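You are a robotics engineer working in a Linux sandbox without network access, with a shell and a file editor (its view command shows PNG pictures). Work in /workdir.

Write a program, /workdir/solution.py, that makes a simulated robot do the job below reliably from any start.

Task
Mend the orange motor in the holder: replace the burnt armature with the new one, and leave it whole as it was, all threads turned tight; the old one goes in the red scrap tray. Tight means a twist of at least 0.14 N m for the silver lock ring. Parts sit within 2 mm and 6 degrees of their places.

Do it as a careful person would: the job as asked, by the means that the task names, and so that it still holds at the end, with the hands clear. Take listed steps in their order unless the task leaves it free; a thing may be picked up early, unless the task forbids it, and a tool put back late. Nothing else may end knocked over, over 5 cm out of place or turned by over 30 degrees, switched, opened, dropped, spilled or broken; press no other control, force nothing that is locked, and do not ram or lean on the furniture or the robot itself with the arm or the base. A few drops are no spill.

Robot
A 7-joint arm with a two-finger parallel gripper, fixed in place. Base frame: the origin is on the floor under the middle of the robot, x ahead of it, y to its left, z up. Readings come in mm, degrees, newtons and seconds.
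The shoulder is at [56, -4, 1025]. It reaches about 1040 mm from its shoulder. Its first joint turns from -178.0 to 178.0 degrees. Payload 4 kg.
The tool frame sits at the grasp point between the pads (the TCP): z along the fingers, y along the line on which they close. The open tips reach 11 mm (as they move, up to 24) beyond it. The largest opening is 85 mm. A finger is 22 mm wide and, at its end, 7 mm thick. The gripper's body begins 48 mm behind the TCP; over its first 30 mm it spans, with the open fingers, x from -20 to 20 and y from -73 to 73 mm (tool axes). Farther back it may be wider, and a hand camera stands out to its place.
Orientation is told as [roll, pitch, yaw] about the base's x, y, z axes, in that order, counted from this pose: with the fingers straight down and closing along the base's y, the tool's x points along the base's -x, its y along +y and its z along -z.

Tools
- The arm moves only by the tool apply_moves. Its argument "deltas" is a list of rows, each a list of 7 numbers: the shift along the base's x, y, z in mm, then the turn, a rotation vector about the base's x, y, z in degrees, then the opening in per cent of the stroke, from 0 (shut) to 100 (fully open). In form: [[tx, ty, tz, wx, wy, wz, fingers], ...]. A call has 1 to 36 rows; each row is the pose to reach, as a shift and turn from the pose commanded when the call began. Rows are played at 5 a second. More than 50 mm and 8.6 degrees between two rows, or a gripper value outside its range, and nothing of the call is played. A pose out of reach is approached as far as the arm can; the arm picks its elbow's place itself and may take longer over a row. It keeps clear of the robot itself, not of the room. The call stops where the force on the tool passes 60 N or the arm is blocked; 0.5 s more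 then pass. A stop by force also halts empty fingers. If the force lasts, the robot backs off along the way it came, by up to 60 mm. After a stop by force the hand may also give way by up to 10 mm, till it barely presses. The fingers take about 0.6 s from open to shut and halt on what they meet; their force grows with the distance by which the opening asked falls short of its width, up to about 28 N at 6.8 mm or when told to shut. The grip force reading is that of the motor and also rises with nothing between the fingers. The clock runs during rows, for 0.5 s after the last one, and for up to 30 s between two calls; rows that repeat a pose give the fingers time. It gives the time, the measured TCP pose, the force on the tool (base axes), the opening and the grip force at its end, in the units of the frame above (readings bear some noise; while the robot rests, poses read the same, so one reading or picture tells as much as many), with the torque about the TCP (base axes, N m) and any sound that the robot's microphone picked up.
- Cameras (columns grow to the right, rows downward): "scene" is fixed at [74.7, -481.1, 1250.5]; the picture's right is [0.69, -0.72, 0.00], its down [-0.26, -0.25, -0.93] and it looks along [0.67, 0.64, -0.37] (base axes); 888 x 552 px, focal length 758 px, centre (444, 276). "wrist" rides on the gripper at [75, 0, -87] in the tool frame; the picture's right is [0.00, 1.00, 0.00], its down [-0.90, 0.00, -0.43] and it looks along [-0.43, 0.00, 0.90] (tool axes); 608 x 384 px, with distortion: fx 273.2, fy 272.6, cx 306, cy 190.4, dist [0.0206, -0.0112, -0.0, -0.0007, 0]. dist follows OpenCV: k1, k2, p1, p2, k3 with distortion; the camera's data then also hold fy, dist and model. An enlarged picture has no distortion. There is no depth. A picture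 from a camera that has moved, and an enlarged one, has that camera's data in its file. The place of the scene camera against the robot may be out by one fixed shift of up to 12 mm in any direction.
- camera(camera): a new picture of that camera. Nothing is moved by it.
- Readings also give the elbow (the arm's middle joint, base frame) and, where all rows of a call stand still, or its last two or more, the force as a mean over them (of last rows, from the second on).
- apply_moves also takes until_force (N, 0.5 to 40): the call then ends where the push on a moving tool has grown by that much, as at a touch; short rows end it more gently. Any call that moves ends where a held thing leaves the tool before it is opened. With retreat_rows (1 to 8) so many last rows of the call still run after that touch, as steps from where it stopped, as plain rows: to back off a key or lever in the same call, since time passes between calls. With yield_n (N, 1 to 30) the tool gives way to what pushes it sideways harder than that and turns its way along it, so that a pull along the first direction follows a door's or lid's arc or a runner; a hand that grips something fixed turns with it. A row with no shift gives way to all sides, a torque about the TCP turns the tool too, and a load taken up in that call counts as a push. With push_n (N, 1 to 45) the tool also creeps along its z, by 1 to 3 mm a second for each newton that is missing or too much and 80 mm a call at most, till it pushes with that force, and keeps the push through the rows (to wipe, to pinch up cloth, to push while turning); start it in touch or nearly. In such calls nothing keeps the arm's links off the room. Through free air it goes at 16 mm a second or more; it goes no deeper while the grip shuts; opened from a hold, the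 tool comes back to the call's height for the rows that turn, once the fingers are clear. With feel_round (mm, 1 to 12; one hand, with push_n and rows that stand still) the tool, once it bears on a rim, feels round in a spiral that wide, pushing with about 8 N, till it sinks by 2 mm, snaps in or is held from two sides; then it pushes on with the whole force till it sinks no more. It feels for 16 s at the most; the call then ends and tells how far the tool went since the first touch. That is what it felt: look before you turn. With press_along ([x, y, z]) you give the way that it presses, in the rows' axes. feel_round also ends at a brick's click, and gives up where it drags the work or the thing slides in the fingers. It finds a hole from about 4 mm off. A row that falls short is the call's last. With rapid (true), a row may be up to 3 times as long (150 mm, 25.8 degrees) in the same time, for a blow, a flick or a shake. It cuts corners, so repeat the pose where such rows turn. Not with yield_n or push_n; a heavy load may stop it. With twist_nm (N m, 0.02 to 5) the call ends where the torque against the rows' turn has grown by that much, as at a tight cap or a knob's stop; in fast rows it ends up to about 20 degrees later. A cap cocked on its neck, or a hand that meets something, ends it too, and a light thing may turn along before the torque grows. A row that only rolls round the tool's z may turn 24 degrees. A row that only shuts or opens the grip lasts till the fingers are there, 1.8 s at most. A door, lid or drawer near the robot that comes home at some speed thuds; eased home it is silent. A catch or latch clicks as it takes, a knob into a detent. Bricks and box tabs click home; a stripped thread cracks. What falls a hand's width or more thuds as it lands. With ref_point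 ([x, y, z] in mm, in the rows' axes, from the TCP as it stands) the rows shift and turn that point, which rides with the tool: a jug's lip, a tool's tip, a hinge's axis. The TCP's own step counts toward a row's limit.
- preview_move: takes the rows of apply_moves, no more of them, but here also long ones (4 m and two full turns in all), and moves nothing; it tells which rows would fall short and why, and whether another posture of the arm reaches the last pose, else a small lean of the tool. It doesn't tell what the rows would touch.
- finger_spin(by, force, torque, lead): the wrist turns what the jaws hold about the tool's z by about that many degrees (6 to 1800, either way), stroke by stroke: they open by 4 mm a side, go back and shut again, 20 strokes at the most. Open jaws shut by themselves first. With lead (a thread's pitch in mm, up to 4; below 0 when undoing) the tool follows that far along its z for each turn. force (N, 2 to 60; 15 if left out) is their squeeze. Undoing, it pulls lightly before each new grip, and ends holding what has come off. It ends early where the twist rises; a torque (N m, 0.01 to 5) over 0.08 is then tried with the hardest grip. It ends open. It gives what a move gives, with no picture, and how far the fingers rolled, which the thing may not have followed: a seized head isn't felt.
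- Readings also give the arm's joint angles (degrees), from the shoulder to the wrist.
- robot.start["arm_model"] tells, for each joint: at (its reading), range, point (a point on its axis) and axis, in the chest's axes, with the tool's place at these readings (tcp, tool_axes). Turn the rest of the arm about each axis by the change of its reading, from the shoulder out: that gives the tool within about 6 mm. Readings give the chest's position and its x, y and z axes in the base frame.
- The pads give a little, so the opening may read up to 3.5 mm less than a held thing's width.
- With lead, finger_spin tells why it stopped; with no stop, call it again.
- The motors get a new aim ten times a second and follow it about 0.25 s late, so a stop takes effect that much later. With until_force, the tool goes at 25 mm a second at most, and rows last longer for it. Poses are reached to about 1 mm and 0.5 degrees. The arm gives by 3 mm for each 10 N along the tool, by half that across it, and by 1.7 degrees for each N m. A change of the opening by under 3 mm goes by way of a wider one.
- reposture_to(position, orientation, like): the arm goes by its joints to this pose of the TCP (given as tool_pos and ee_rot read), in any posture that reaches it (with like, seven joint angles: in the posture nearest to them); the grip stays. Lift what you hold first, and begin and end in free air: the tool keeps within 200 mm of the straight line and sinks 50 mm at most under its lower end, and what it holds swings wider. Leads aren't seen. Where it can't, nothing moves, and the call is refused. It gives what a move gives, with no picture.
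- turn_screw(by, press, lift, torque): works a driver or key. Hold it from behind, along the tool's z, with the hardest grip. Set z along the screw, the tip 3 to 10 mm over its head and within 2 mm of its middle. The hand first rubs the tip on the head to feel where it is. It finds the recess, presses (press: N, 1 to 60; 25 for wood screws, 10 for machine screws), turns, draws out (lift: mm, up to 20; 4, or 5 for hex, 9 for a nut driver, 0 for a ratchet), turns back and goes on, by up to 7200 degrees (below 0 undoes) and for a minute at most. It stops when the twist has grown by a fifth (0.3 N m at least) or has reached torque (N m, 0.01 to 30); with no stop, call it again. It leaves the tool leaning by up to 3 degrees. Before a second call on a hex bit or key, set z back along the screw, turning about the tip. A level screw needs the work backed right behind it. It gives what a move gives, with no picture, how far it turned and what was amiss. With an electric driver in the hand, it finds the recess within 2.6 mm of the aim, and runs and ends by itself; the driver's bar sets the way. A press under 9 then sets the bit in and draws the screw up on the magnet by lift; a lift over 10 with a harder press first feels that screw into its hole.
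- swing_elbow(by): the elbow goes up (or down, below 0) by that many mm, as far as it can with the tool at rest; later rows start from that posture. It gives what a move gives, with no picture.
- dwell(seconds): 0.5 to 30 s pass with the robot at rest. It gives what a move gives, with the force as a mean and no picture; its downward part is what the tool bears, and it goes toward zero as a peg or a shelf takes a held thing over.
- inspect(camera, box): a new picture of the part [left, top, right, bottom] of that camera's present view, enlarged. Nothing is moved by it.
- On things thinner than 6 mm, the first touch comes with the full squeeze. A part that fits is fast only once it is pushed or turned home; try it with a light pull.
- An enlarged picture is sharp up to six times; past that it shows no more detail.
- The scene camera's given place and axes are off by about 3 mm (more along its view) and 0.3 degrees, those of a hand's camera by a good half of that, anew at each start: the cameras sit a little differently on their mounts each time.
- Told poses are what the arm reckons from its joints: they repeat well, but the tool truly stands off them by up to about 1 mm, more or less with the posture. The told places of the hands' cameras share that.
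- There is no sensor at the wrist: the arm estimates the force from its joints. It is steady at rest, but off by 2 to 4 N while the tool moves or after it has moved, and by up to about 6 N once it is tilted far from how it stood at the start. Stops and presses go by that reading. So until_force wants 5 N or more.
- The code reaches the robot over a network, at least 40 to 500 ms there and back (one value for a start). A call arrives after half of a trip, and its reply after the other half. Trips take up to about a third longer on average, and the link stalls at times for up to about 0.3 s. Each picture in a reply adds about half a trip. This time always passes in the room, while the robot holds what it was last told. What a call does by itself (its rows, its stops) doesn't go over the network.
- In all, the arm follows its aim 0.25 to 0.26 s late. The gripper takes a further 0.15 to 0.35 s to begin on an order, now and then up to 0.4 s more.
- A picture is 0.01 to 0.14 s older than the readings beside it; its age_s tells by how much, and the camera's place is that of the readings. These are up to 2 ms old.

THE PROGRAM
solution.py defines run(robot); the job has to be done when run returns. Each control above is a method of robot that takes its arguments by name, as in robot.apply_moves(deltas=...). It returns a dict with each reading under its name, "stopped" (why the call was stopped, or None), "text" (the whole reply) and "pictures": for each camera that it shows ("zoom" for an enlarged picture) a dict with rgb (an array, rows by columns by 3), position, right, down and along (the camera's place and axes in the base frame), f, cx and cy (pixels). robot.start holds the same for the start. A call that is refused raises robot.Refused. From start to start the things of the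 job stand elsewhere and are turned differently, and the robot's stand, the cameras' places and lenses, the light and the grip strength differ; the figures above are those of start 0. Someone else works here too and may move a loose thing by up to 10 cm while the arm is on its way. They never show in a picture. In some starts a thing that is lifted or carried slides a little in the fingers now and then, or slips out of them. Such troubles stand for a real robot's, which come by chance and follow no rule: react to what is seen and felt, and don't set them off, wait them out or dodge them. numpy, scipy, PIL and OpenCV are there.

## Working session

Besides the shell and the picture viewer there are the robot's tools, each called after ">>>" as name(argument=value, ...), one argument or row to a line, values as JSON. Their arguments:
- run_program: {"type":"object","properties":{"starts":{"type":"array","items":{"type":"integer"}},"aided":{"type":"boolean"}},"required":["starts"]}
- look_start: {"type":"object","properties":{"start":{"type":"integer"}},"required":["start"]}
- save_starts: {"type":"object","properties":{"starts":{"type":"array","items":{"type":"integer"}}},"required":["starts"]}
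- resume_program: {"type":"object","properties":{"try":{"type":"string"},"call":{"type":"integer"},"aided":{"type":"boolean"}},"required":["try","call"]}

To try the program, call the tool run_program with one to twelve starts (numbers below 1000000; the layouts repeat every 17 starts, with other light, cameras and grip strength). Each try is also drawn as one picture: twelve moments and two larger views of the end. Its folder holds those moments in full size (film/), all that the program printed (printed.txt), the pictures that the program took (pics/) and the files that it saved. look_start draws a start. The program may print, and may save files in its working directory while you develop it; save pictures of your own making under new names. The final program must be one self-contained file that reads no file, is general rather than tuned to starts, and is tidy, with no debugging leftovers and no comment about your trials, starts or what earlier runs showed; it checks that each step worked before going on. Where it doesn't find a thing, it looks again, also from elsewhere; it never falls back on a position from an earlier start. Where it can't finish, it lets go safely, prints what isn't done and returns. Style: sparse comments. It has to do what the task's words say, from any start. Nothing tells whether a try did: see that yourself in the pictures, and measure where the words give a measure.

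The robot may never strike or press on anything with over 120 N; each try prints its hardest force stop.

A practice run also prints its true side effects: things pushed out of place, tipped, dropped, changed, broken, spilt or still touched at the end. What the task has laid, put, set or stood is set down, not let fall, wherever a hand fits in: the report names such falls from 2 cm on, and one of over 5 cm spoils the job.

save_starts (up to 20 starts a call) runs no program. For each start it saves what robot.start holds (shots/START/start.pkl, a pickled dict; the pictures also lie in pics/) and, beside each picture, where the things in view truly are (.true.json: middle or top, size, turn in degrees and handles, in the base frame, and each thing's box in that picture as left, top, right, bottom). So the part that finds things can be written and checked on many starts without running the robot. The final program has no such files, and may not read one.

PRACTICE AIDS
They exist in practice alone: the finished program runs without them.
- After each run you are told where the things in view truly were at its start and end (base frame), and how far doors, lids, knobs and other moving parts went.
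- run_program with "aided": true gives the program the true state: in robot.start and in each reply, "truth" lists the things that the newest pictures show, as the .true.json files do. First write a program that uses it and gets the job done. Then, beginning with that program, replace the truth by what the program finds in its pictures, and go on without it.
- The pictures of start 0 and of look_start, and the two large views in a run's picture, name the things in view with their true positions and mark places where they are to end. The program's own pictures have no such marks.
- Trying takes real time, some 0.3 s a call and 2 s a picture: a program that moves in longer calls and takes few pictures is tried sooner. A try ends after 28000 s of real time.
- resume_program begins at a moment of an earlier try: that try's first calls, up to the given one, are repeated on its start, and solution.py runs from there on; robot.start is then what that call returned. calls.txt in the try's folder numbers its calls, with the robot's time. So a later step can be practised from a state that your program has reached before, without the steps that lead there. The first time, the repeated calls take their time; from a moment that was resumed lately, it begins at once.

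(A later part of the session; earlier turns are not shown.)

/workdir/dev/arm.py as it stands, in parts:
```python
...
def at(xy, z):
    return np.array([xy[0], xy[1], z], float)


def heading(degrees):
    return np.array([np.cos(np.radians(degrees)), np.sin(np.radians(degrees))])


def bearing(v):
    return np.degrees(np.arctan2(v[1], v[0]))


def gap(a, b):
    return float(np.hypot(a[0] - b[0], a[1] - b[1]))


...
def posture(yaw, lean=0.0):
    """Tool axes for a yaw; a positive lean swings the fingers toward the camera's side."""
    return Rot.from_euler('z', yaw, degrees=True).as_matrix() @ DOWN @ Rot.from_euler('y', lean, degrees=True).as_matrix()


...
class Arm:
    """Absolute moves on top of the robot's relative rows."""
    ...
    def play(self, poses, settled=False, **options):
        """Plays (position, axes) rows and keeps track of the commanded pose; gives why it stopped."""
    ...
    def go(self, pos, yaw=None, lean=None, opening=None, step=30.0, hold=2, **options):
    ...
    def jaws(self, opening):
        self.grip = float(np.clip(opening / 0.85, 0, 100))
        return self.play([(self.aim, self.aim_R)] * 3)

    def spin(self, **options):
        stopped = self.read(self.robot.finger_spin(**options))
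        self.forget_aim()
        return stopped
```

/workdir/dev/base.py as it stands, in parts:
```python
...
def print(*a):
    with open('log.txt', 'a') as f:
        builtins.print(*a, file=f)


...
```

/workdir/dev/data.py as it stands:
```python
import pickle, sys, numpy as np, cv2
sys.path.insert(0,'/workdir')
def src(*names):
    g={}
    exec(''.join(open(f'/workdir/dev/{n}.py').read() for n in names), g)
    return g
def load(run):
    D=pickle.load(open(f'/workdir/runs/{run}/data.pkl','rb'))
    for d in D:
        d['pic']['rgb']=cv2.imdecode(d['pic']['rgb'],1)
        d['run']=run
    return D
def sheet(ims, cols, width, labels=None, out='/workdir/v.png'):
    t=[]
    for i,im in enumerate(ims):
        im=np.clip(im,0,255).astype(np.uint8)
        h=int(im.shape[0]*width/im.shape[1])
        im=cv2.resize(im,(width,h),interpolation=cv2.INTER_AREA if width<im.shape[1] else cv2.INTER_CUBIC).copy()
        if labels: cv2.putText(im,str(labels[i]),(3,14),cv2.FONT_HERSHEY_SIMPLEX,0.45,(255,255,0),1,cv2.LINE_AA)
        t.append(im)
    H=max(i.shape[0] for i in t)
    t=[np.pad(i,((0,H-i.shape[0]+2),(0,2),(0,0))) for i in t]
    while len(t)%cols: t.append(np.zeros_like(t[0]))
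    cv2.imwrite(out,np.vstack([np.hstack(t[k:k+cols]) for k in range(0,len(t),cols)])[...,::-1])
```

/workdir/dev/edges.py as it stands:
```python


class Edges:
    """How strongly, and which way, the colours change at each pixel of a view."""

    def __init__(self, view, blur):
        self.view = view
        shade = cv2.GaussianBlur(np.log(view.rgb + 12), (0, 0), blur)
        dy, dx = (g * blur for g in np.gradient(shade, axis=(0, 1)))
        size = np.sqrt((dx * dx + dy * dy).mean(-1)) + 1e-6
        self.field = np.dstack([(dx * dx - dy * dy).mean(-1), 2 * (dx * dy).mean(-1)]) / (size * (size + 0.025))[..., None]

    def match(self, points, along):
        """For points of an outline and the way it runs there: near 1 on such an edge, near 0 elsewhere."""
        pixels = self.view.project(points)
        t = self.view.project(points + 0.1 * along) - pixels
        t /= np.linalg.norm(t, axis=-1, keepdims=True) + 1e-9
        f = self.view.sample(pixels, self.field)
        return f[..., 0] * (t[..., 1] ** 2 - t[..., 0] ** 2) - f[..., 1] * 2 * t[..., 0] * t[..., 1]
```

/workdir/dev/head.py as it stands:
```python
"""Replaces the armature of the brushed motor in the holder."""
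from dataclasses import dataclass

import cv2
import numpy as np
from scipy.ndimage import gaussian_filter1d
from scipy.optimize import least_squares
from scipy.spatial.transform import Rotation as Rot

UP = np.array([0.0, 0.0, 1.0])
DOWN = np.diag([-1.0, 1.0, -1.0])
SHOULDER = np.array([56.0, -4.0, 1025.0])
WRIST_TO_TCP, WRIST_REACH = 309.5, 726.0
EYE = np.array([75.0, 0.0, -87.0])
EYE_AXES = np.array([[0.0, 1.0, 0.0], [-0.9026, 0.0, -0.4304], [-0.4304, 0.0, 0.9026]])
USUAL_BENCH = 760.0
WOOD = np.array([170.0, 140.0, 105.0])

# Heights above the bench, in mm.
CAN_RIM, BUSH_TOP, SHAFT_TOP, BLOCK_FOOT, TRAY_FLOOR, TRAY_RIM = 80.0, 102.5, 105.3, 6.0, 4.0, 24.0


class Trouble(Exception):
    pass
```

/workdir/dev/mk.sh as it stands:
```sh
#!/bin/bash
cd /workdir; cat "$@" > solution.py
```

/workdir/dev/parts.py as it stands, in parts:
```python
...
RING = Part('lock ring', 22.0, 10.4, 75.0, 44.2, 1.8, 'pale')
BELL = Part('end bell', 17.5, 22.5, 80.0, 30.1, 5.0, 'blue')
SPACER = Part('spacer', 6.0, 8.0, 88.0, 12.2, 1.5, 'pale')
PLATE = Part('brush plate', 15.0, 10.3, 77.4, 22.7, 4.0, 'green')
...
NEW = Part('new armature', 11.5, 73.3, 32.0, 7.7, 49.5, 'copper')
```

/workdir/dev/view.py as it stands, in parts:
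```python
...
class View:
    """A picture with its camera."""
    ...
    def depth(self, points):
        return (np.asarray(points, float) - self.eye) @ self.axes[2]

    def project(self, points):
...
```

```bash
cd /workdir; cat > dev/t_geo.py <<'EOF'
import sys; sys.path.insert(0,'/workdir/dev')
from data import *
import glob
from scipy.ndimage import maximum_filter
g=src('head','arm','view','fit','parts','edges'); globals().update(g)
runs=[r.split('/')[-1] for r in sorted(glob.glob('/workdir/runs/015*'))]
DS=[load(r) for r in runs]
seed={RING:[(15.6,10.4),(20,10.4)],BELL:[(5.05,22.5)],SPACER:[(3,8),(5.7,8)],PLATE:[(15,2.5),(4.35,2.5)],NEW:[(1.5,73.3),(11.5,40)]}
ims=[]
for row,(part,rmax) in enumerate([(RING,24),(BELL,19),(SPACER,7.5),(PLATE,17),(NEW,13)]):
    rs=np.arange(0.5,rmax,0.05); hs=np.arange(-2,part.height+3,0.1 if part is not NEW else 0.25)
    acc=np.zeros((3,len(hs),len(rs)));n=0
    for D in DS:
        for d in D:
            if d['where'].startswith('zoom<measure_standing<take_from_bench') and d['tag'][0]==part.name:
                foot=d['tag'][1].copy()
                if gap(foot,d['truth'][part.name]['centre'])>4: continue
                v=View(d['pic'],d['mount'],d['gains']); E=Edges(v,1.3)
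                a=np.radians(np.arange(0,360,10)); o=np.stack([np.cos(a),np.sin(a),0*a],-1); t=np.stack([-np.sin(a),np.cos(a),0*a],-1)
                k=np.arange(-2,2.01,0.08); off=np.stack(np.meshgrid(k,k,[0.]),-1).reshape(-1,1,3)
                s=sum(E.match(foot+off+r*o+h*UP,t).mean(-1) for r,h in seed[part])
                print(part.name,d['run'],off[s.argmax(),0].round(2),s.max().round(2))
                foot+=off[s.argmax(),0]
                front=bearing(v.eye-foot)
                for k,(a0,a1) in enumerate([(-50,50),(130,230),(65,115)]):
                    a=np.radians(front+np.linspace(a0,a1,12))
                    if k==2: a=np.concatenate([a[::2],a[::2]+np.pi])
                    o=np.stack([np.cos(a),np.sin(a),0*a],-1); t=np.stack([-np.sin(a),np.cos(a),0*a],-1)
                    for j,h in enumerate(hs):
                        acc[k,j]+=E.match(foot+rs[:,None,None]*o+h*UP,t).mean(-1)
                n+=1
    acc/=n
    for name,m in (('all',acc.mean(0)),('near+side',acc[[0,2]].mean(0)),('far+side',acc[[1,2]].mean(0))):
        pk=np.argwhere((m==maximum_filter(m,(15,9)))&(m>0.2)); pk=sorted(pk,key=lambda p:-m[tuple(p)])[:9]
        print('  ',name,[(round(rs[j],2).item(),round(hs[i],1).item(),round(m[i,j],2).item()) for i,j in pk])
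EOF
python3 dev/t_geo.py | awk '/^   /{print} !/^   /{printf "%s %s %s %s | ", $(NF-4),$(NF-3),$(NF-2),$NF}'
```

```text
[0.4 0.16 0. 1.39 | [0. 0.56 0. 1.29 | 0. -0.08 0. 1.44 | 0.64 -0.4 0. 1.34 | [-0.56 -0.48 0. 1.28 | [-0.32 -0.4 0. 1.08 | 0.4 -0.16 0. 1.44 | 0.56 -0.64 0. 1.38 | [0.56 0.24 0. 1.38 | 0.88 -0.08 0. 1.27 |    all [(15.45, 10.5, 0.89), (15.0, 8.2, 0.65), (21.75, 10.1, 0.64), (16.75, 2.7, 0.53), (14.25, 6.6, 0.52), (17.9, 0.8, 0.5), (20.05, 10.4, 0.49), (19.45, 10.2, 0.48), (20.65, 11.9, 0.46)]
   near+side [(15.4, 10.3, 0.91), (21.75, 10.1, 0.62), (20.05, 10.4, 0.52), (19.45, 10.2, 0.5), (22.1, 1.9, 0.44), (12.95, 3.9, 0.43), (13.55, 5.2, 0.43), (20.6, 7.2, 0.43), (20.95, 7.9, 0.42)]
   far+side [(15.35, 10.7, 0.88), (21.55, 10.5, 0.66), (16.0, 4.1, 0.66), (15.2, 7.8, 0.63), (18.95, -0.9, 0.51), (19.5, 13.2, 0.5), (19.7, -2.0, 0.5), (19.45, 10.2, 0.48), (20.05, 10.3, 0.47)]
0.08 -0.48 0. 0.92 | [-0.32 -0.24 0. 0.91 | 0.24 -0.32 0. 0.93 | [0.56 0.08 0. 0.93 | 0.16 -0.64 0. 0.93 | [0.16 0.08 0. 0.92 | 0.4 -0.72 0. 0.92 | [-0.24 0.64 0. 0.92 | 0.32 -0.24 0. 0.93 | [1.28 0.64 0. 0.92 |    all [(1.8, 22.5, 0.94), (5.1, 22.5, 0.92), (14.9, 18.8, 0.86), (1.15, 21.0, 0.71), (13.45, 20.5, 0.71), (15.6, 16.8, 0.7), (17.55, 2.1, 0.63), (16.2, 16.0, 0.59), (16.65, 15.5, 0.55)]
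   near+side [(1.8, 22.4, 0.94), (5.05, 22.5, 0.93), (14.9, 18.8, 0.85), (17.55, 1.8, 0.84), (15.2, 15.5, 0.74), (15.15, 13.5, 0.68), (15.35, 12.3, 0.66), (13.45, 20.4, 0.64), (15.25, 6.5, 0.61)]
   far+side [(1.85, 22.4, 0.93), (5.05, 22.6, 0.92), (14.85, 19.0, 0.87), (13.45, 20.6, 0.78), (1.25, 20.8, 0.66), (17.5, 2.1, 0.51), (17.1, 14.9, 0.5), (15.1, 6.4, 0.38), (4.6, 18.0, 0.37)]
0. -0.24 0. 1.23 | 015_start10 [0. 0. 1.36 | 0.48 -0.48 0. 1.24 | [-0.32 -0.32 0. 1.26 | [-0.08 0. 0. 1.31 | [0.88 0.24 0. 1.32 | [0.16 0.08 0. 1.32 | [0.24 0.16 0. 1.38 | [-0.4 0.56 0. 1.34 | [0.16 0. 0. 1.33 |    all [(1.8, 6.9, 0.89), (5.65, 8.1, 0.76), (6.0, 7.5, 0.74), (2.9, 7.9, 0.67), (6.0, 0.2, 0.41), (4.0, 10.9, 0.4), (6.55, 1.6, 0.38), (4.3, 5.3, 0.38), (4.65, 4.7, 0.36)]
   near+side [(1.8, 6.8, 0.92), (5.55, 7.8, 0.75), (2.75, 8.6, 0.63), (6.1, 0.5, 0.63), (1.65, 0.5, 0.27), (2.5, 2.0, 0.27)]
   far+side [(1.85, 6.8, 0.85), (6.0, 7.6, 0.76), (5.6, 8.3, 0.75), (2.9, 7.8, 0.74), (1.15, 10.8, 0.41), (6.15, 2.3, 0.36), (5.1, 4.1, 0.28), (4.75, 4.6, 0.28), (6.0, -0.2, 0.23)]
0.32 -0.8 0. 1.46 | 0. -0.8 0. 1.44 | 0.08 -0.48 0. 1.46 | 0.4 -0.16 0. 1.48 | 0.32 -0.64 0. 1.41 | [-0.08 -0.56 0. 1.44 | 0. -0.16 0. 1.45 | 0.24 -0.16 0. 1.46 | [0.16 0.4 0. 1.51 | [0.4 0.08 0. 1.45 |    all [(4.4, 2.7, 0.77), (14.6, 2.9, 0.77), (14.9, 2.1, 0.76), (4.0, 1.6, 0.62), (12.1, 6.8, 0.52), (5.4, 5.3, 0.46), (5.35, 0.8, 0.44), (16.4, 7.1, 0.27), (5.2, 12.3, 0.23)]
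   near+side [(14.75, 1.4, 0.82), (14.6, 2.9, 0.77), (4.4, 2.6, 0.73), (5.4, 5.2, 0.69), (13.25, -0.3, 0.48), (2.45, -1.1, 0.46), (12.1, 7.4, 0.4), (16.45, 7.2, 0.4), (12.1, 4.4, 0.4)]
   far+side [(4.4, 2.7, 0.78), (14.4, 3.3, 0.78), (12.15, 6.8, 0.74), (4.3, 1.0, 0.62), (5.2, 1.4, 0.61), (5.25, -0.8, 0.44), (5.35, 10.4, 0.41), (5.4, 6.7, 0.39), (5.4, 5.7, 0.38)]
[-0.08 -0.64 0. 0.91 | [-0.16 -0.88 0. 1.1 | 0.24 -0.64 0. 0.96 | 1.04 -0.4 0. 0.8 | 0.8 -0.72 0. 0.87 | [0.96 0.24 0. 0.92 | 0.64 -0.4 0. 0.82 | [0.56 0.08 0. 0.97 | [0.8 0.08 0. 0.82 | 0.56 -0.32 0. 1.13 |    all [(0.9, 74.0, 0.6), (11.5, 40.2, 0.5), (4.15, 47.5, 0.47), (1.5, 73.2, 0.43), (3.65, 56.5, 0.38), (9.5, 39.8, 0.36), (10.55, 42.8, 0.34), (10.75, 37.8, 0.33), (3.25, 44.0, 0.33)]
   near+side [(4.05, 47.2, 0.64), (11.5, 40.2, 0.58), (0.85, 73.8, 0.58), (1.6, 59.2, 0.51), (3.6, 56.5, 0.47), (9.5, 40.0, 0.46), (5.2, 49.8, 0.43), (10.75, 43.2, 0.38), (11.35, 20.5, 0.37)]
   far+side [(1.65, 72.8, 0.69), (0.85, 74.0, 0.59), (11.45, 40.2, 0.5), (9.55, 38.8, 0.36), (11.45, 35.2, 0.35), (4.1, 47.8, 0.35), (9.6, 44.8, 0.35), (1.6, 69.2, 0.33), (3.65, 56.5, 0.33)]
```

```bash
cd /workdir; grep -nE "^ *(217|218|219|220|221|222|223)\b" runs/015_start2/calls.txt | cut -c1-200; cat > dev/e10.py <<'EOF'


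def run(robot):
    arm = Arm(robot)
    def show(tag):
        r = arm.r
        t = [(x['name'][:12], x['centre'], x.get('yaw'), x.get('tilt')) for x in r.get('truth', []) if 'centre' in x and any(k in x['name'] for k in ('ring', 'bell', 'new'))]
        print(tag, r['clock'], r['tool_pos'], r['ee_rot'], 'T', r['wrist_torque'], 'w', r['width'], 'g', r['grip_force'], r.get('fingers rolled'), r['stopped'], t)
    show('start')
    for k in range(6):
        arm.spin(by=120, force=40, torque=0.3, lead=1.0)
        show('spin')
    for k in range(3):
        arm.jaws(56)
        arm.go(arm.aim, arm.yaw + 25)
        arm.jaws(0)
        show('shut')
        for j in range(5):
            arm.play([(arm.aim, posture(arm.yaw - 5))] * 3)
            show('turn')
EOF
dev/mk.sh dev/{head,arm,e10}.py
```

```text
217:217 534.6 s inspect
218:218 537.3 s apply_moves
219:219 604.8 s finger_spin
220:220 678.9 s finger_spin
221:221 745.0 s finger_spin
222:222 789.4 s finger_spin
223:223 802.2 s finger_spin
```

>>> resume_program(
  try="015_start2",
  call=219,
  aided=true,
)

```text
start 2: the program ran to its end; ended at 758 s after 30 calls; force stops 0; side effects: lock ring is still touched; picture: runs/016_start2/film.png
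truly, at the start (base frame, mm): new armature middle [605.0, 8.0, 802.0], turned -119.0 degrees; blue end bell middle [580.0, 105.0, 851.0], turned -90.0 degrees; silver lock ring middle [580.0, 105.0, 840.0], turned -90.0 degrees; red scrap tray top [560.0, -130.0, 764.0], turned -93.0 degrees; red scrap tray middle [560.0, -130.0, 772.0], turned -93.0 degrees; beech block middle [605.0, 8.0, 770.0], turned -111.0 degrees; insulating tape middle [745.0, 10.0, 769.0], turned 90.0 degrees; pliers middle [753.0, -198.0, 768.0], turned 94.0 degrees
truly, at the end (base frame, mm): new armature middle [580.0, 105.0, 829.0], turned -113.0 degrees; blue end bell middle [580.0, 105.0, 851.0], turned -81.0 degrees; silver lock ring middle [580.0, 105.0, 840.0], turned -13.0 degrees; burnt armature middle [561.0, -124.0, 775.0], turned 177.0 degrees; red scrap tray top [560.0, -130.0, 764.0], turned -93.0 degrees; beech block middle [605.0, 8.0, 770.0], turned -111.0 degrees; insulating tape middle [745.0, 10.0, 769.0], turned 90.0 degrees; red scrap tray middle [560.0, -130.0, 772.0], turned -93.0 degrees; servo extension lead middle [859.0, 223.0, 761.0]; flat parts box lid middle [893.0, 34.0, 773.0], turned to -0.0 degrees (shut 0.0, open 170.0); flat parts box middle [893.0, 34.0, 765.0], turned 114.0 degrees; corner zip bag middle [845.0, 285.0, 761.0], turned 90.0 degrees; motor leaflet middle [584.0, 442.0, 893.0], turned -89.0 degrees; fan bag middle [893.0, 85.0, 762.0], turned 90.0 degrees; silver can motor middle [897.0, 180.0, 767.0], turned -10.0 degrees; purple speed controller middle [906.0, 134.0, 765.0], turned 62.0 degrees
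truly, parts that move: flat parts box lid turns from 0 (shut) to 170 (open) degrees: -0 at the start, -0 to -0 on the way, -0 at the end
 [580.3, 105.1, 859.6] [0.2, 0.1, 15.9] T [0.03, 0.13, 0.03] w 44.1 g 24.2 None None [('new armature', [580.0, 105.0, 829.0], -113.0, 0), ('blue end bel', [580.0, 105.0, 851.0], -81.0, 0), ('silver lock ', [580.0, 105.0, 840.0], -13.0, 0)]
turn 742.5 [580.4, 105.1, 859.6] [0.2, -0.1, 11.0] T [-0.1, 0.13, 0.04] w 44.1 g 23.5 None None [('new armature', [580.0, 105.0, 829.0], -113.0, 0), ('blue end bel', [580.0, 105.0, 851.0], -81.0, 0), ('silver lock ', [580.0, 105.0, 840.0], -13.0, 0)]
turn 744.0 [579.9, 105.0, 859.7] [0.3, 0.0, 5.7] T [0.23, 0.18, -0.14] w 44.1 g 23.3 None None [('new armature', [580.0, 105.0, 829.0], -113.0, 0), ('blue end bel', [580.0, 105.0, 851.0], -81.0, 0), ('silver lock ', [580.0, 105.0, 840.0], -13.0, 0)]
turn 745.4 [579.9, 105.0, 859.7] [0.3, -0.1, 1.1] T [-0.01, 0.24, -0.02] w 44.1 g 23.9 None None [('new armature', [580.0, 105.0, 829.0], -113.0, 0), ('blue end bel', [580.0, 105.0, 851.0], -81.0, 0), ('silver lock ', [580.0, 105.0, 840.0], -13.0, 0)]
shut 751.1 [579.9, 105.1, 859.3] [0.2, -0.3, 25.7] T [-0.22, -0.04, -0.12] w 44.1 g 23.6 None None [('new armature', [580.0, 105.0, 829.0], -113.0, 0), ('blue end bel', [580.0, 105.0, 851.0], -81.0, 0), ('silver lock ', [580.0, 105.0, 840.0], -13.0, 0)]
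turn 752.5 [579.9, 105.2, 859.3] [0.1, 0.0, 21.0] T [0.11, 0.17, -0.11] w 44.1 g 23.6 None None [('new armature', [580.0, 105.0, 829.0], -113.0, 0), ('blue end bel', [580.0, 105.0, 851.0], -81.0, 0), ('silver lock ', [580.0, 105.0, 840.0], -13.0, 0)]
turn 753.9 [579.7, 105.1, 859.3] [0.2, 0.0, 15.8] T [0.16, 0.2, -0.08] w 44.1 g 23.5 None None [('new armature', [580.0, 105.0, 829.0], -113.0, 0), ('blue end bel', [580.0, 105.0, 851.0], -81.0, 0), ('silver lock ', [580.0, 105.0, 840.0], -13.0, 0)]
turn 755.5 [580.4, 105.3, 859.4] [0.3, 0.0, 11.1] T [-0.15, 0.16, 0.06] w 44.1 g 24.2 None None [('new armature', [580.0, 105.0, 829.0], -113.0, 0), ('blue end bel', [580.0, 105.0, 851.0], -81.0, 0), ('silver lock ', [580.0, 105.0, 840.0], -13.0, 0)]
turn 756.9 [580.3, 105.2, 859.5] [0.3, 0.0, 5.8] T [-0.34, 0.19, -0.03] w 44.1 g 23.6 None None [('new armature', [580.0, 105.0, 829.0], -113.0, 0), ('blue end bel', [580.0, 105.0, 851.0], -81.0, 0), ('silver lock ', [580.0, 105.0, 840.0], -13.0, 0)]
turn 758.2 [580.3, 105.2, 859.5] [0.3, 0.0, 1.2] T [0.11, 0.04, -0.08] w 44.1 g 24.2 None None [('new armature', [580.0, 105.0, 829.0], -113.0, 0), ('blue end bel', [580.0, 105.0, 851.0], -81.0, 0), ('silver lock ', [580.0, 105.0, 840.0], -13.0, 0)]
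```

```bash
cd /workdir; sed -E "s/\('new armature.*\('silver lock ', //" runs/016_start2/printed.txt | cut -c1-220
```

```text
start 604.8 [579.9, 105.4, 858.2] [-0.2, -0.5, -8.4] T [0.15, 0.09, -0.14] w 65.1 g 0.0 920.0 None [[580.0, 105.0, 841.0], -111.0, 0)]
spin 621.9 [580.0, 105.4, 858.1] [-0.3, -0.4, -8.6] T [-0.02, 0.01, -0.25] w 65.1 g 0.0 120.0 None [[580.0, 105.0, 840.0], 129.0, 0)]
spin 639.3 [579.7, 105.5, 858.1] [-0.5, -0.6, -8.6] T [0.05, 0.0, 0.0] w 65.1 g 0.1 120.0 None [[580.0, 105.0, 840.0], 9.0, 0)]
spin 662.1 [579.9, 105.1, 858.3] [-0.4, 0.2, 93.0] T [-0.09, 0.1, -0.19] w 65.1 g 0.0 11.0 the twist at the wrist rose to the torque asked for [[580.0, 105.0, 840.0], -10.0, 0)]
spin 675.2 [580.1, 104.6, 858.3] [-0.3, 0.2, 80.2] T [0.09, -0.1, -0.19] w 65.1 g 0.1 1.0 the twist at the wrist rose to the torque asked for [[580.0, 105.0, 840.0], -10.0, 0)]
spin 689.5 [580.1, 104.9, 858.6] [-0.1, 0.1, 59.4] T [0.06, -0.13, -0.09] w 65.9 g 0.1 2.0 the twist at the wrist rose to the torque asked for [[580.0, 105.0, 840.0], -11.0, 0)]
spin 719.0 [580.1, 105.1, 859.6] [0.0, -0.1, 0.7] T [0.04, 0.09, -0.14] w 65.1 g 0.0 120.0 None [[580.0, 105.0, 840.0], -12.0, 0)]
shut 724.7 [580.2, 105.1, 859.1] [0.2, 0.0, 25.5] T [-0.18, -0.26, -0.2] w 44.1 g 23.1 None None [[580.0, 105.0, 840.0], -12.0, 0)]
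turn 726.1 [580.3, 105.1, 859.2] [0.2, 0.0, 20.9] T [0.27, 0.06, -0.06] w 44.1 g 23.2 None None [[580.0, 105.0, 840.0], -12.0, 0)]
turn 727.6 [580.4, 105.1, 859.2] [0.2, -0.1, 15.7] T [0.12, 0.14, -0.09] w 44.1 g 23.8 None None [[580.0, 105.0, 840.0], -12.0, 0)]
turn 729.0 [580.4, 105.1, 859.2] [0.2, -0.2, 10.8] T [-0.05, 0.05, 0.02] w 44.1 g 23.8 None None [[580.0, 105.0, 840.0], -12.0, 0)]
turn 730.4 [579.9, 105.1, 859.2] [0.1, 0.0, 5.8] T [-0.27, 0.09, 0.01] w 44.1 g 23.1 None None [[580.0, 105.0, 840.0], -12.0, 0)]
turn 731.8 [579.8, 105.1, 859.3] [0.1, 0.0, 1.0] T [-0.19, -0.13, 0.09] w 44.1 g 23.6 None None [[580.0, 105.0, 840.0], -12.0, 0)]
shut 738.1 [580.1, 105.1, 859.5] [0.2, 0.1, 25.5] T [-0.18, -0.07, -0.14] w 44.1 g 24.0 None None [[580.0, 105.0, 840.0], -12.0, 0)]
turn 739.6 [580.3, 105.2, 859.6] [0.2, 0.1, 21.1] T [-0.27, -0.11, 0.11] w 44.1 g 23.9 None None [[580.0, 105.0, 840.0], -13.0, 0)]
turn 741.0 [580.3, 105.1, 859.6] [0.2, 0.1, 15.9] T [0.03, 0.13, 0.03] w 44.1 g 24.2 None None [[580.0, 105.0, 840.0], -13.0, 0)]
turn 742.5 [580.4, 105.1, 859.6] [0.2, -0.1, 11.0] T [-0.1, 0.13, 0.04] w 44.1 g 23.5 None None [[580.0, 105.0, 840.0], -13.0, 0)]
turn 744.0 [579.9, 105.0, 859.7] [0.3, 0.0, 5.7] T [0.23, 0.18, -0.14] w 44.1 g 23.3 None None [[580.0, 105.0, 840.0], -13.0, 0)]
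turn 745.4 [579.9, 105.0, 859.7] [0.3, -0.1, 1.1] T [-0.01, 0.24, -0.02] w 44.1 g 23.9 None None [[580.0, 105.0, 840.0], -13.0, 0)]
shut 751.1 [579.9, 105.1, 859.3] [0.2, -0.3, 25.7] T [-0.22, -0.04, -0.12] w 44.1 g 23.6 None None [[580.0, 105.0, 840.0], -13.0, 0)]
turn 752.5 [579.9, 105.2, 859.3] [0.1, 0.0, 21.0] T [0.11, 0.17, -0.11] w 44.1 g 23.6 None None [[580.0, 105.0, 840.0], -13.0, 0)]
turn 753.9 [579.7, 105.1, 859.3] [0.2, 0.0, 15.8] T [0.16, 0.2, -0.08] w 44.1 g 23.5 None None [[580.0, 105.0, 840.0], -13.0, 0)]
turn 755.5 [580.4, 105.3, 859.4] [0.3, 0.0, 11.1] T [-0.15, 0.16, 0.06] w 44.1 g 24.2 None None [[580.0, 105.0, 840.0], -13.0, 0)]
turn 756.9 [580.3, 105.2, 859.5] [0.3, 0.0, 5.8] T [-0.34, 0.19, -0.03] w 44.1 g 23.6 None None [[580.0, 105.0, 840.0], -13.0, 0)]
turn 758.2 [580.3, 105.2, 859.5] [0.3, 0.0, 1.2] T [0.11, 0.04, -0.08] w 44.1 g 24.2 None None [[580.0, 105.0, 840.0], -13.0, 0)]
```

```bash
cd /workdir
cat > dev/parts.py <<'EOF'


@dataclass(frozen=True)
class Part:
    name: str
    colour: str
    seat: float      # its foot above the bench when it sits in the motor
    width: float     # between the pads
    tips: float      # the finger tips above its foot
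    profile: tuple   # (radius, height) round its section
    faint: tuple = ()  # corners of the section that show no edge

    @property
    def radius(self):
        return max(r for r, h in self.profile)

    @property
    def height(self):
        return max(h for r, h in self.profile)


ROTOR = ((0, 73.3), (1.2, 73.3), (1.6, 72.8), (1.6, 56.4), (3.7, 56.4), (4.05, 47.4), (8.5, 44), (9.5, 40.2), (11.5, 40.2),
         (11.5, 20.4), (9, 20.4), (7, 15), (1.6, 14), (1.6, 0), (0, 0))
RING = Part('lock ring', 'pale', 75.0, 44.1, 1.2, ((15.45, 10.4), (21.7, 10.3), (21.8, 0), (17.9, 0), (17.9, 8.4), (15.45, 8.8)))
BELL = Part('end bell', 'blue', 80.0, 30.1, 3.5, ((1.8, 22.5), (5.07, 22.5), (5.07, 20.5), (13.45, 20.5), (14.9, 18.9), (15, 2),
                                                 (17.5, 1.9), (17.5, 0), (13, 0), (13, 16), (1.8, 16)), (2, 5))
SPACER = Part('spacer', 'pale', 88.0, 12.1, 1.2, ((1.8, 6.85), (2.9, 8), (5.62, 8), (6, 7.6), (6, 0.4), (5.62, 0), (2.9, 0), (1.8, 1.15)))
PLATE = Part('brush plate', 'green', 77.4, 22.7, 3.6, ((4.4, 2.65), (14.7, 2.65), (14.7, 0.6), (4.4, 0.6)))
BURNT = Part('burnt armature', 'dark', 32.0, 7.7, 48.8, ROTOR, (0, 3, 6, 10, 11, 14))
NEW = Part('new armature', 'copper', 32.0, 7.7, 48.8, ROTOR, (0, 3, 6, 10, 11, 14))
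TOWER = (5.3, 11.35, 3.5, 10.3)  # the plate's brush towers: from and to along their line, half width, height
EOF
cat >> dev/edges.py <<'EOF'


def solid(part, points):
    """Which points, given in the part's own frame, lie inside it."""
    section = np.zeros((800, 250), np.uint8)
    cv2.fillPoly(section, [np.round(np.array(part.profile) * 10).astype(np.int32)], 1)
    section = cv2.erode(section, np.ones((3, 3)))
    r, h = np.hypot(points[..., 0], points[..., 1]), points[..., 2]
    return (section[np.clip(h * 10, 0, 799).astype(int), np.clip(r * 10, 0, 249).astype(int)] > 0) & (h > 0)


def outline(part, foot, axes, eye):
    """Points on the edges that the part shows to this eye, and the way each edge runs."""
    eye = axes.T @ (eye - foot)
    points, along = [], []
    for k, (r, h) in enumerate(part.profile):
        if k not in part.faint:
            for a in np.linspace(0, 360, int(10 + 8 * np.sqrt(r)), endpoint=False):
                points.append(at(r * heading(a), h))
                along.append(at(heading(a + 90), 0))
        r0, h0 = part.profile[k - 1]
        if h0 - h > 5 and abs(r0 - r) < 0.5 and np.hypot(*eye[:2]) > r:
            for side in (-1, 1):
                a = bearing(eye) + side * np.degrees(np.arccos(r / np.hypot(*eye[:2])))
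                points += [at(r * heading(a), z) for z in np.linspace(h + 1, h0 - 1, 6)]
                along += [UP] * 6
    points, along = np.array(points), np.array(along)
    sight = (eye - points) / np.linalg.norm(eye - points, axis=1, keepdims=True)
    seen = ~solid(part, points[:, None] + sight[:, None] * np.geomspace(0.4, 45, 60)[:, None]).any(1)
    return foot + points[seen] @ axes.T, along[seen] @ axes.T


def grid(*ranges):
    return np.stack(np.meshgrid(*[np.arange(-int(half / step), int(half / step) + 1) * step for half, step in ranges]), -1).reshape(-1, len(ranges))


def fit_outline(view, part, foot, axes, reach, leeway=np.eye(3)):
    """Shifts the part, by up to reach along the rows of leeway, to where its outline matches best."""
    scale = view.K[0, 0] / view.depth(foot + axes[:, 2] * part.height)
    step = max(0.3, 0.8 / scale, max(reach) / 40)
    for step, spans in ((step, reach), (step / 4, np.minimum(reach, step * 1.1))):
        points, along = outline(part, foot, axes, view.eye)
        shifts = grid(*[(span, step) for span in spans]) @ leeway
        edges = Edges(view, max(1.2, 0.7 * step * scale))
        match = np.concatenate([edges.match(points + s[:, None], along).mean(-1) for s in np.array_split(shifts, len(shifts) // 4000 + 1)])
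        foot = foot + shifts[match.argmax()]
    return foot, match.max()
EOF
cat > dev/t_fit.py <<'EOF'
import sys,time; sys.path.insert(0,'/workdir/dev')
from data import *
import glob
g=src('head','arm','view','fit','parts','edges'); globals().update(g)
runs=[r.split('/')[-1] for r in sorted(glob.glob('/workdir/runs/01[45]*'))]
P={p.name:p for p in (RING,BELL,SPACER,PLATE,NEW,BURNT)}
res={}
rng=np.random.default_rng(0)
for r in runs:
    for d in load(r):
        if not d['tag'] or d['tag'][1] is None: continue
        part=P[d['tag'][0]]; foot=d['tag'][1].copy(); w=d['where']
        v=View(d['pic'],d['mount'],d['gains']); tr=np.array(d['truth'][part.name]['centre'])
        if 'take_from_bench' in w:
            far='still_there' in w
            f,m=fit_outline(v,part,foot+at(rng.uniform(-3,3,2),0),np.eye(3),(12,12,0) if far else (6,6,0))
            f2,m2=fit_outline(v,part,foot+at(heading(rng.uniform(0,360))*30,0),np.eye(3),(12,12,0) if far else (6,6,0))
            res.setdefault((part.name,'far' if far else 'near'),[]).append((m,m2,gap(f,tr)))
        else:
            f,m=fit_outline(v,part,foot,np.eye(3),(0.9,0.9,6))
            res.setdefault((part.name,w.split('<')[-1]),[]).append((m,f[2]-d['bench']-part.seat,gap(f,foot)))
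for k,v in sorted(res.items()):
    v=np.array(v); print(k); 
    for c in v.T: print('   ',' '.join('%5.2f'%x for x in c))
EOF
time python3 dev/t_fit.py
```

```text
('brush plate', 'far')
     0.79  0.78  0.79  0.77  0.80  0.81  0.77  0.76  0.78  0.81  0.80  0.81
     0.10  0.11  0.11  0.08  0.10  0.05  0.09  0.14  0.08  0.09  0.09  0.10
     1.03  1.49  1.48  0.61  0.78  0.49  0.50  1.09  0.48  0.52  0.47  1.08
('brush plate', 'fit_in')
     0.56  0.66  0.67  0.63  0.62  0.59  0.60  0.64  0.64  0.54  0.66  0.62
     1.12 -1.50  1.42  1.80 -1.05  1.80 -0.53 -0.45 -0.60  1.20 -0.90 -0.60
     0.45  0.47  0.91  1.04  0.59  0.75  0.30  0.17  0.17  0.67  0.50  0.34
('brush plate', 'near')
     0.73  0.73  0.74  0.74  0.78  0.78  0.73  0.74  0.75  0.74  0.78  0.73
     0.04  0.11  0.05  0.09  0.10  0.04  0.11  0.10  0.05  0.09  0.09  0.06
     1.00  0.99  1.23  0.47  0.89  0.37  0.36  1.00  0.59  0.68  0.58  0.61
('brush plate', 'take_from_motor')
     0.55  0.54  0.58  0.58  0.57  0.61  0.58  0.57  0.56  0.61  0.55  0.62  0.59
     1.72  0.60 -0.75  0.75  1.27  1.27  1.50 -0.60  0.37 -1.35  2.10 -0.60 -0.60
     0.82  0.48  0.24  0.82  0.81  0.92  0.91  0.07  0.57  0.22  1.11  0.17  0.40
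('burnt armature', 'take_from_motor')
     0.33  0.38  0.40  0.40  0.38  0.37  0.36  0.37  0.41  0.38  0.43  0.39
     1.50  1.27 -0.90  1.20 -1.50  1.05  0.30  1.43  1.80  0.90  1.20  2.33
     1.05  0.21  0.40  0.68  0.69  0.95  0.34  1.23  1.20  0.62  0.68  1.12
('end bell', 'far')
     0.79  0.74  0.79  0.78  0.77  0.78  0.76  0.76  0.78  0.76  0.80  0.79
     0.07  0.08  0.07  0.07  0.06  0.06  0.07  0.10  0.06  0.09  0.07  0.05
     0.92  1.16  0.94  0.07  0.46  0.13  0.31  0.83  0.78  1.15  0.28  1.42
('end bell', 'fit_in')
     0.80  0.78  0.80  0.79  0.79  0.80  0.80  0.81  0.78  0.80  0.80  0.81
     0.00  0.60  0.23  0.07  0.30  0.08  0.30  0.00  1.12  0.75  0.30  0.30
     0.17  0.46  0.11  0.27  0.34  0.42  0.71  0.60  0.34  0.74  0.69  0.38
('end bell', 'near')
     0.86  0.81  0.83  0.82  0.83  0.84  0.83  0.84  0.85  0.83  0.85  0.86
     0.04  0.03  0.08  0.08  0.03  0.05  0.06  0.03  0.07  0.09  0.07  0.05
     1.11  1.25  1.00  0.34  0.65  0.27  0.38  0.97  0.78  1.60  0.56  1.84
('end bell', 'take_from_motor')
     0.80  0.78  0.78  0.79  0.77  0.77  0.79  0.80  0.79  0.79  0.79  0.79  0.81
     0.38  0.30  0.60 -0.15  0.30  0.90  0.60  0.60 -0.30  0.60  0.68  0.23  0.68
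     0.65  0.11  0.47  0.17  0.34  0.60  0.17  0.07  0.40  0.46  0.11  0.17  0.00
('lock ring', 'far')
     0.76  0.76  0.80  0.78  0.80  0.81  0.81  0.80  0.72  0.77  0.78  0.81  0.77
     0.08  0.05  0.03  0.19  0.10  0.12  0.17  0.13  0.06  0.11  0.11  0.12  0.12
     1.12  1.02  0.54  0.48  1.23  1.29  0.46  0.54  1.29  0.56  0.49  0.49  1.37
('lock ring', 'fit_in')
     0.49  0.47  0.49  0.46  0.45  0.48  0.47  0.48  0.49  0.48  0.48
     4.10  4.25  4.40  0.88  2.38  5.08  2.75  2.23  2.75  3.42  2.52
     0.46  0.38  0.46  0.75  0.52  0.60  0.24  0.42  0.42  0.31  0.24
('lock ring', 'near')
     0.65  0.68  0.68  0.71  0.05  0.69  0.67  0.66  0.61  0.66  0.67  0.68  0.61
     0.05  0.04  0.01  0.05  0.04  0.05  0.04  0.09  0.02  0.05  0.01  0.02  0.07
     0.90  1.24  0.45  0.89 44.00  0.91  0.63  0.84  0.94  0.26  0.40  0.62  1.19
('lock ring', 'tighten_ring')
     0.50  0.48  0.47  0.46  0.45  0.49  0.48  0.47  0.48  0.48  0.48
     3.98  3.52  3.98  3.60  2.10  2.93  2.48  2.85  3.60  2.70  2.40
     0.37  0.22  0.53  0.31  0.53  0.37  0.34  0.08  0.27  0.37  0.22
('lock ring', 'undo_ring')
     0.44  0.46  0.46  0.43  0.43  0.45  0.43  0.43  0.44  0.43  0.44  0.44  0.44  0.45
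     0.00 -0.68 -0.22 -0.38  0.52  0.30  0.45  0.60  1.50  1.65 -0.45  1.35  1.88  0.00
     0.32  0.31  0.37  0.07  0.22  0.27  0.27  0.15  0.15  0.24  0.42  0.22  0.52  0.11
('new armature', 'far')
     0.45  0.42  0.48  0.43  0.48  0.45  0.46  0.45  0.45  0.45  0.49  0.44
     0.11  0.10  0.17  0.11  0.13  0.11  0.11  0.12  0.19  0.22  0.19  0.10
     0.42  1.72  0.97  0.62  0.87  0.80  0.72  1.76  0.56  0.65  0.72  1.03
('new armature', 'fit_in')
     0.39  0.40  0.46  0.46  0.45  0.43  0.43  0.41  0.44  0.43  0.47  0.45
     2.25  0.07  0.52  1.12  0.52 -2.33 -0.90 -1.20  0.98 -0.60  0.75  0.83
     1.34  0.46  0.53  0.96  0.60  0.98  0.22  0.60  0.71  0.45  1.02  1.09
('new armature', 'near')
     0.48  0.47  0.48  0.48  0.50  0.50  0.48  0.51  0.48  0.49  0.50  0.48
     0.07  0.10  0.12  0.06  0.11  0.08  0.10  0.09  0.12  0.08  0.09  0.09
     0.35  1.86  1.03  0.54  0.96  0.94  0.90  1.70  0.56  0.64  0.84  0.91
('spacer', 'far')
     0.74  0.74  0.71  0.72  0.77  0.75  0.75  0.71  0.75  0.74  0.75  0.75
     0.06  0.11  0.11  0.08  0.08  0.05  0.05  0.11  0.06  0.05  0.10  0.07
     1.33  0.29  0.60  0.64  0.97  1.07  0.80  1.29  0.54  0.91  0.70  0.79
('spacer', 'fit_in')
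     0.56  0.57  0.56  0.56  0.59  0.54  0.59  0.56  0.60  0.56  0.59  0.58
    -1.20  0.00  0.00 -1.20  0.15 -0.90  0.30  0.00  0.67  0.07 -0.90 -0.15
     0.52  0.22  0.38  0.64  0.40  0.50  0.54  0.45  0.53  0.59  0.48  0.31
('spacer', 'near')
     0.76  0.68  0.74  0.72  0.72  0.74  0.73  0.74  0.73  0.70  0.70  0.73
     0.12  0.03  0.02  0.02  0.09  0.05  0.12  0.01  0.08  0.08  0.01  0.10
     1.06  0.33  0.66  0.14  0.73  0.84  0.92  1.66  0.10  0.89  0.77  0.65
('spacer', 'take_from_motor')
     0.57  0.56  0.58  0.55  0.59  0.59  0.59  0.58  0.55  0.62  0.57  0.59  0.56
     0.08 -0.82  0.60  0.90 -0.90 -0.15 -0.22  0.23 -1.05  0.30  0.23  0.15 -0.30
     0.27  0.60  0.48  0.64  0.67  0.17  0.24  0.31  0.48  0.34  0.27  0.24  0.34
real	1m14.751s
user	1m3.375s
sys	0m10.694s
```

```bash
cd /workdir; cat >> dev/edges.py <<'EOF'


def fit_held(view, part, foot, axes, slack):
    """The pose of a part that may have slid along, or swung about, the grip; the y of axes is the closing line."""
    pivot = foot + axes[:, 2] * (part.tips + 3)

    def pose(q):
        turned = axes @ Rot.from_euler('y', q[3], degrees=True).as_matrix()
        return pivot + axes @ q[:3] + turned @ (axes.T @ (foot - pivot)), turned

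    points, along = outline(part, np.zeros(3), np.eye(3), axes.T @ (view.eye - foot))
    scale = view.K[0, 0] / view.depth(pivot)

    def merit(q, edges):
        place, turned = pose(q)
        return edges.match(place + points @ turned.T, along @ turned.T).mean() - 0.02 * np.sum((q / slack) ** 2)

    coarse, fine = Edges(view, max(1.2, 0.25 * scale)), Edges(view, 1.3)
    tries = np.insert(grid((1.0, 0.5), (8.0, 0.4), (3 * slack[3], 2.0)), 1, 0, axis=1)
    q = max(tries[tries[:, 2] < 3.5], key=lambda q: merit(q, coarse))
    for edges in (coarse, fine):
        q = minimize(lambda q: -merit(q, edges), q, method='Nelder-Mead',
                     options={'initial_simplex': q + np.vstack([np.zeros(4), np.diag([0.3, 0.3, 0.4, 1.0])]), 'xatol': 0.03, 'fatol': 1e-3}).x
    return *pose(q), merit(q, fine), q
EOF
sed -i 's/from scipy.optimize import least_squares/from scipy.optimize import least_squares, minimize/' dev/head.py
cat > dev/t_held.py <<'EOF'
import sys,time; sys.path.insert(0,'/workdir/dev')
from data import *
import glob
g=src('head','arm','view','fit','parts','edges'); globals().update(g)
runs=[r.split('/')[-1] for r in sorted(glob.glob('/workdir/runs/01[45]*'))]
P={p.name:p for p in (RING,BELL,SPACER,PLATE,NEW,BURNT)}
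res={}
for r in runs:
    for d in load(r):
        if not d['tag'] or d['tag'][1] is not None: continue
        part=P[d['tag'][0]]
        v=View(d['pic'],d['mount'],d['gains']); tr=np.array(d['truth'][part.name]['centre'])
        R=d['R']; z=R@d['axis']; y=R[:,1]; axes=np.stack([np.cross(y,z),y,z],1)
        foot=d['pos']+R@d['foot']
        f,a,m,q=fit_held(v,part,foot,axes,np.array([1.0,0.7,8,4.0]))
        res.setdefault(part.name,[]).append((m,*q,tr[2]-part.height/2-foot[2]+d['bench']-760))
for k,v in sorted(res.items()):
    v=np.array(v); print(k); 
    for n,c in zip(['m','x','y','z','p','tz'],v.T): print('%2s'%n,' '.join(('%4.2f' if n=='m' else '%4.1f')%x for x in c))
EOF
time python3 dev/t_held.py
```

```text
brush plate
 m 0.70 0.68 0.73 0.71 0.73 0.72 0.73 0.74 0.72 0.73 0.71 0.74 0.74 0.74 0.68 0.73 0.74 0.74 0.70 0.72 0.70 0.72 0.70 0.74
 x  0.4  0.3 -0.1  0.1 -0.1 -0.2  0.3  0.0 -0.3  0.1  0.1  0.0 -0.1 -0.2  0.1 -0.4  0.0 -0.2 -0.2  0.4 -0.6  0.0  0.0  0.0
 y -0.5 -0.9  0.4 -0.0  0.2  0.6  0.3  0.0  0.7  0.3  0.7  0.5 -0.3 -0.4 -0.9 -0.5  0.3  0.5 -0.7 -0.5 -0.4 -0.3 -0.5 -0.6
 z -0.6 -0.5 -0.2 -0.6  1.0 -0.9 -1.4 -0.4 -2.2 -0.9 -0.7  0.6 -0.6  0.4  0.5 -0.9 -0.2  1.1 -0.8  0.5  0.5  0.5 -0.5 -0.2
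 p -0.9 -0.2 -0.0  0.2  1.2 -0.2 -1.2  0.4  0.5  2.1  0.6  1.6 -1.1  0.6  0.7 -0.2  0.4  1.1 -1.0  0.8  1.1  0.7 -0.2  0.0
tz  4.1  4.2  4.6  3.2  4.2  4.4  4.6  3.5  2.0  2.6  3.3  3.9  4.3  3.5  3.7  3.9  3.5  3.9  3.5  3.8  4.4  3.6  3.6  4.1
end bell
 m 0.79 0.80 0.76 0.79 0.80 0.79 0.78 0.76 0.77 0.79 0.80 0.81 0.80 0.78 0.77 0.74 0.77 0.80 0.78 0.80 0.79 0.80 0.79 0.78 0.80
 x -0.0 -0.3  0.4 -0.1  0.3 -0.0  0.2 -0.1  0.2 -0.2 -0.0  0.2 -0.3  0.2  0.1  0.7  0.2 -0.2  0.5 -0.3 -0.0  0.3 -0.2  0.1  0.3
 y -0.6 -0.6  0.2  0.0  0.3  0.5  0.3  0.1  0.7  0.5  0.2  0.2  0.4 -0.2 -0.6 -0.9 -0.4  0.1  0.2 -0.4 -0.4 -0.4 -0.5 -0.6 -0.5
 z  0.1  0.2  0.2 -0.2  0.4 -0.4 -0.1 -0.4  0.5  0.0  0.4  0.2 -0.1  0.6  0.1  0.4 -3.6  0.6  0.5  0.7  0.4  0.4  0.4  0.7  0.6
 p -0.5 -0.3 -0.4 -0.4 -0.1 -0.4 -0.6 -0.4 -0.4 -0.3 -0.4 -0.3 -0.2  0.4 -0.1 -0.6 -0.6 -0.4 -0.4 -0.6 -0.0 -0.9 -0.9  0.0 -0.1
tz -0.3 -0.3  0.1  0.3  0.1 -0.5 -0.5  0.6 -0.0 -0.2  0.2 -0.0  0.3 -0.0  0.1  0.3 -3.7 -0.2  0.5  0.6  0.5  0.4 -0.1  0.1  0.3
lock ring
 m 0.52 0.59 0.66 0.63 0.56 0.63 0.68 0.62 0.61 0.59 0.58 0.58 0.61 0.60 0.62 0.68 0.58 0.52 0.59 0.63 0.61 0.63 0.61 0.65 0.60
 x  1.4  0.8  0.2 -0.3 -0.1  0.1  0.3  0.4  0.3  0.5  0.7  1.1  0.0  0.7  0.5 -0.2 -0.5  0.6  0.2  0.8  0.3 -0.1  0.0  0.4  0.1
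 y -1.0 -0.3 -0.0 -0.0  0.5  0.4  0.2  0.4  0.7  0.5  0.4  0.1  0.3 -0.5 -0.5 -0.1 -0.5  0.3  0.5 -0.6 -0.7  0.1  0.0 -0.6 -0.6
 z -0.8  0.1 -1.1 -2.5 -0.3 -0.4 -1.2 -0.1 -1.7 -0.5 -1.3 -1.1 -0.7 -1.8  0.7  0.1 -1.2  1.1 -0.8 -0.5  0.1 -2.8 -0.1 -0.5 -0.1
 p -0.1 -1.0 -0.2 -0.6 -1.2 -0.8 -0.1 -0.6 -0.8 -0.7 -0.5 -0.3 -0.7 -1.1 -0.7 -0.9 -1.6 -0.5 -1.5 -0.5 -0.8 -0.6 -1.3 -0.8 -0.6
tz -1.4  0.0 -0.3 -1.7 -1.0 -0.1 -1.1 -0.1 -1.0  0.3 -1.5 -1.4 -0.2 -1.3  0.2  0.7  0.7  0.2 -0.3 -1.3  0.3 -2.0  0.1 -0.5  0.3
new armature
 m 0.32 0.41 0.46 0.37 0.47 0.42 0.39 0.38 0.44 0.43 0.44 0.30
 x -0.1  0.1  0.3  0.2 -0.0 -0.0  0.1  0.3  0.0  0.1 -0.1 -0.3
 y -0.5  0.0  0.3  0.3  0.4  0.3 -0.4 -0.3  0.3 -0.5 -0.6  0.2
 z -1.0 -1.4 -0.7 -1.1 -0.2 -1.2 -1.4 -3.9 -0.8 -1.0 -0.9  0.3
 p  0.7  1.1  1.4  1.0  0.5  1.5  1.9  1.2  0.3  0.9  1.7  0.3
tz -0.2 -0.0 -0.7 -0.5 -0.1 -0.1  0.3 -0.4 -0.6 -0.4  0.2  0.3
spacer
 m 0.63 0.66 0.48 0.58 0.56 0.63 0.54 0.60 0.61 0.58 0.66 0.59 0.62 0.63 0.60 0.50 0.61 0.59 0.58 0.65 0.65 0.58 0.63 0.63 0.60
 x -0.6  0.3  0.0  0.8  0.0  0.2  0.3  0.3  0.0 -0.1 -0.1  0.1  0.7 -0.1  0.4  0.1 -0.0  0.6  0.8 -0.2  0.0  0.1  0.2 -0.1  0.1
 y -0.9 -0.6 -0.6  0.3  0.2  0.7 -0.2  0.3  0.4  0.6  0.0  0.3  0.3 -0.0 -0.4 -0.8 -0.5  0.1  0.6 -0.7 -0.4 -0.3 -0.2 -0.6 -0.6
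 z  0.3 -0.6  0.8 -0.3 -0.3 -0.1 -0.7 -0.5  0.3 -0.3 -0.2 -0.0  0.0 -0.5 -0.6  0.2 -0.2 -0.9 -0.8 -0.1  0.3  1.1 -0.3  0.3 -0.2
 p  0.1 -0.3 -0.0  0.9  0.6  0.4  0.8  0.0  0.4 -0.1  0.3  0.3  0.3 -0.0 -0.2 -0.3  1.1  0.4 -0.2  0.2  0.1  0.4 -0.1  0.2 -0.1
tz -0.1  0.4 -0.1  0.4  0.5  0.1  0.1  0.1  0.4 -0.4 -0.3 -0.1  0.5 -0.1  0.4  0.4  0.0 -0.1 -0.3 -0.3  0.2  0.1  0.2  0.5  0.5
real	0m54.709s
user	0m52.989s
sys	0m1.217s
```

```bash
cd /workdir; cat > dev/t_rotor.py <<'EOF'
import sys,time; sys.path.insert(0,'/workdir/dev')
from data import *
import glob
g=src('head','arm','view','fit','parts','edges'); globals().update(g)
ims=[];lab=[]
def draw(v,pts,crop,S=2):
    c=v.project(crop); x0,y0=int(np.clip(c[0]-120,0,368)),int(np.clip(c[1]-150,0,84))
    im=cv2.resize(np.clip((v.rgb/255)**0.7*255,0,255)[y0:y0+300,x0:x0+240].astype(np.uint8),None,fx=S,fy=S,interpolation=cv2.INTER_CUBIC)
    for p in v.project(pts): cv2.circle(im,(int((p[0]-x0+.5)*S*4),int((p[1]-y0+.5)*S*4)),4,(0,255,0),-1,cv2.LINE_AA,2)
    return im
for r in ['015_start1','015_start6','015_start7','015_start4']:
    for d in load(r):
        if not d['tag'] or d['tag'][0]!='new armature' or 'still' in d['where'] or 'measure_standing<fit' in d['where']: continue
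        v=View(d['pic'],d['mount'],d['gains'])
        if d['tag'][1] is None:
            R=d['R']; z=R@d['axis']; y=R[:,1]; axes=np.stack([np.cross(y,z),y,z],1)
            f,axes,m,q=fit_held(v,NEW,d['pos']+R@d['foot'],axes,np.array([1.0,0.7,8,4.0])); lab.append(f'{r} {q.round(1)}')
        else:
            axes=np.eye(3); f,m=fit_outline(v,NEW,d['tag'][1],axes,(5,5,0)); lab.append(r)
        ims.append(draw(v,outline(NEW,f,axes,v.eye)[0],f+50*UP))
sheet(ims,4,480,lab)
EOF
python3 dev/t_rotor.py
```

```text
(no output)
```

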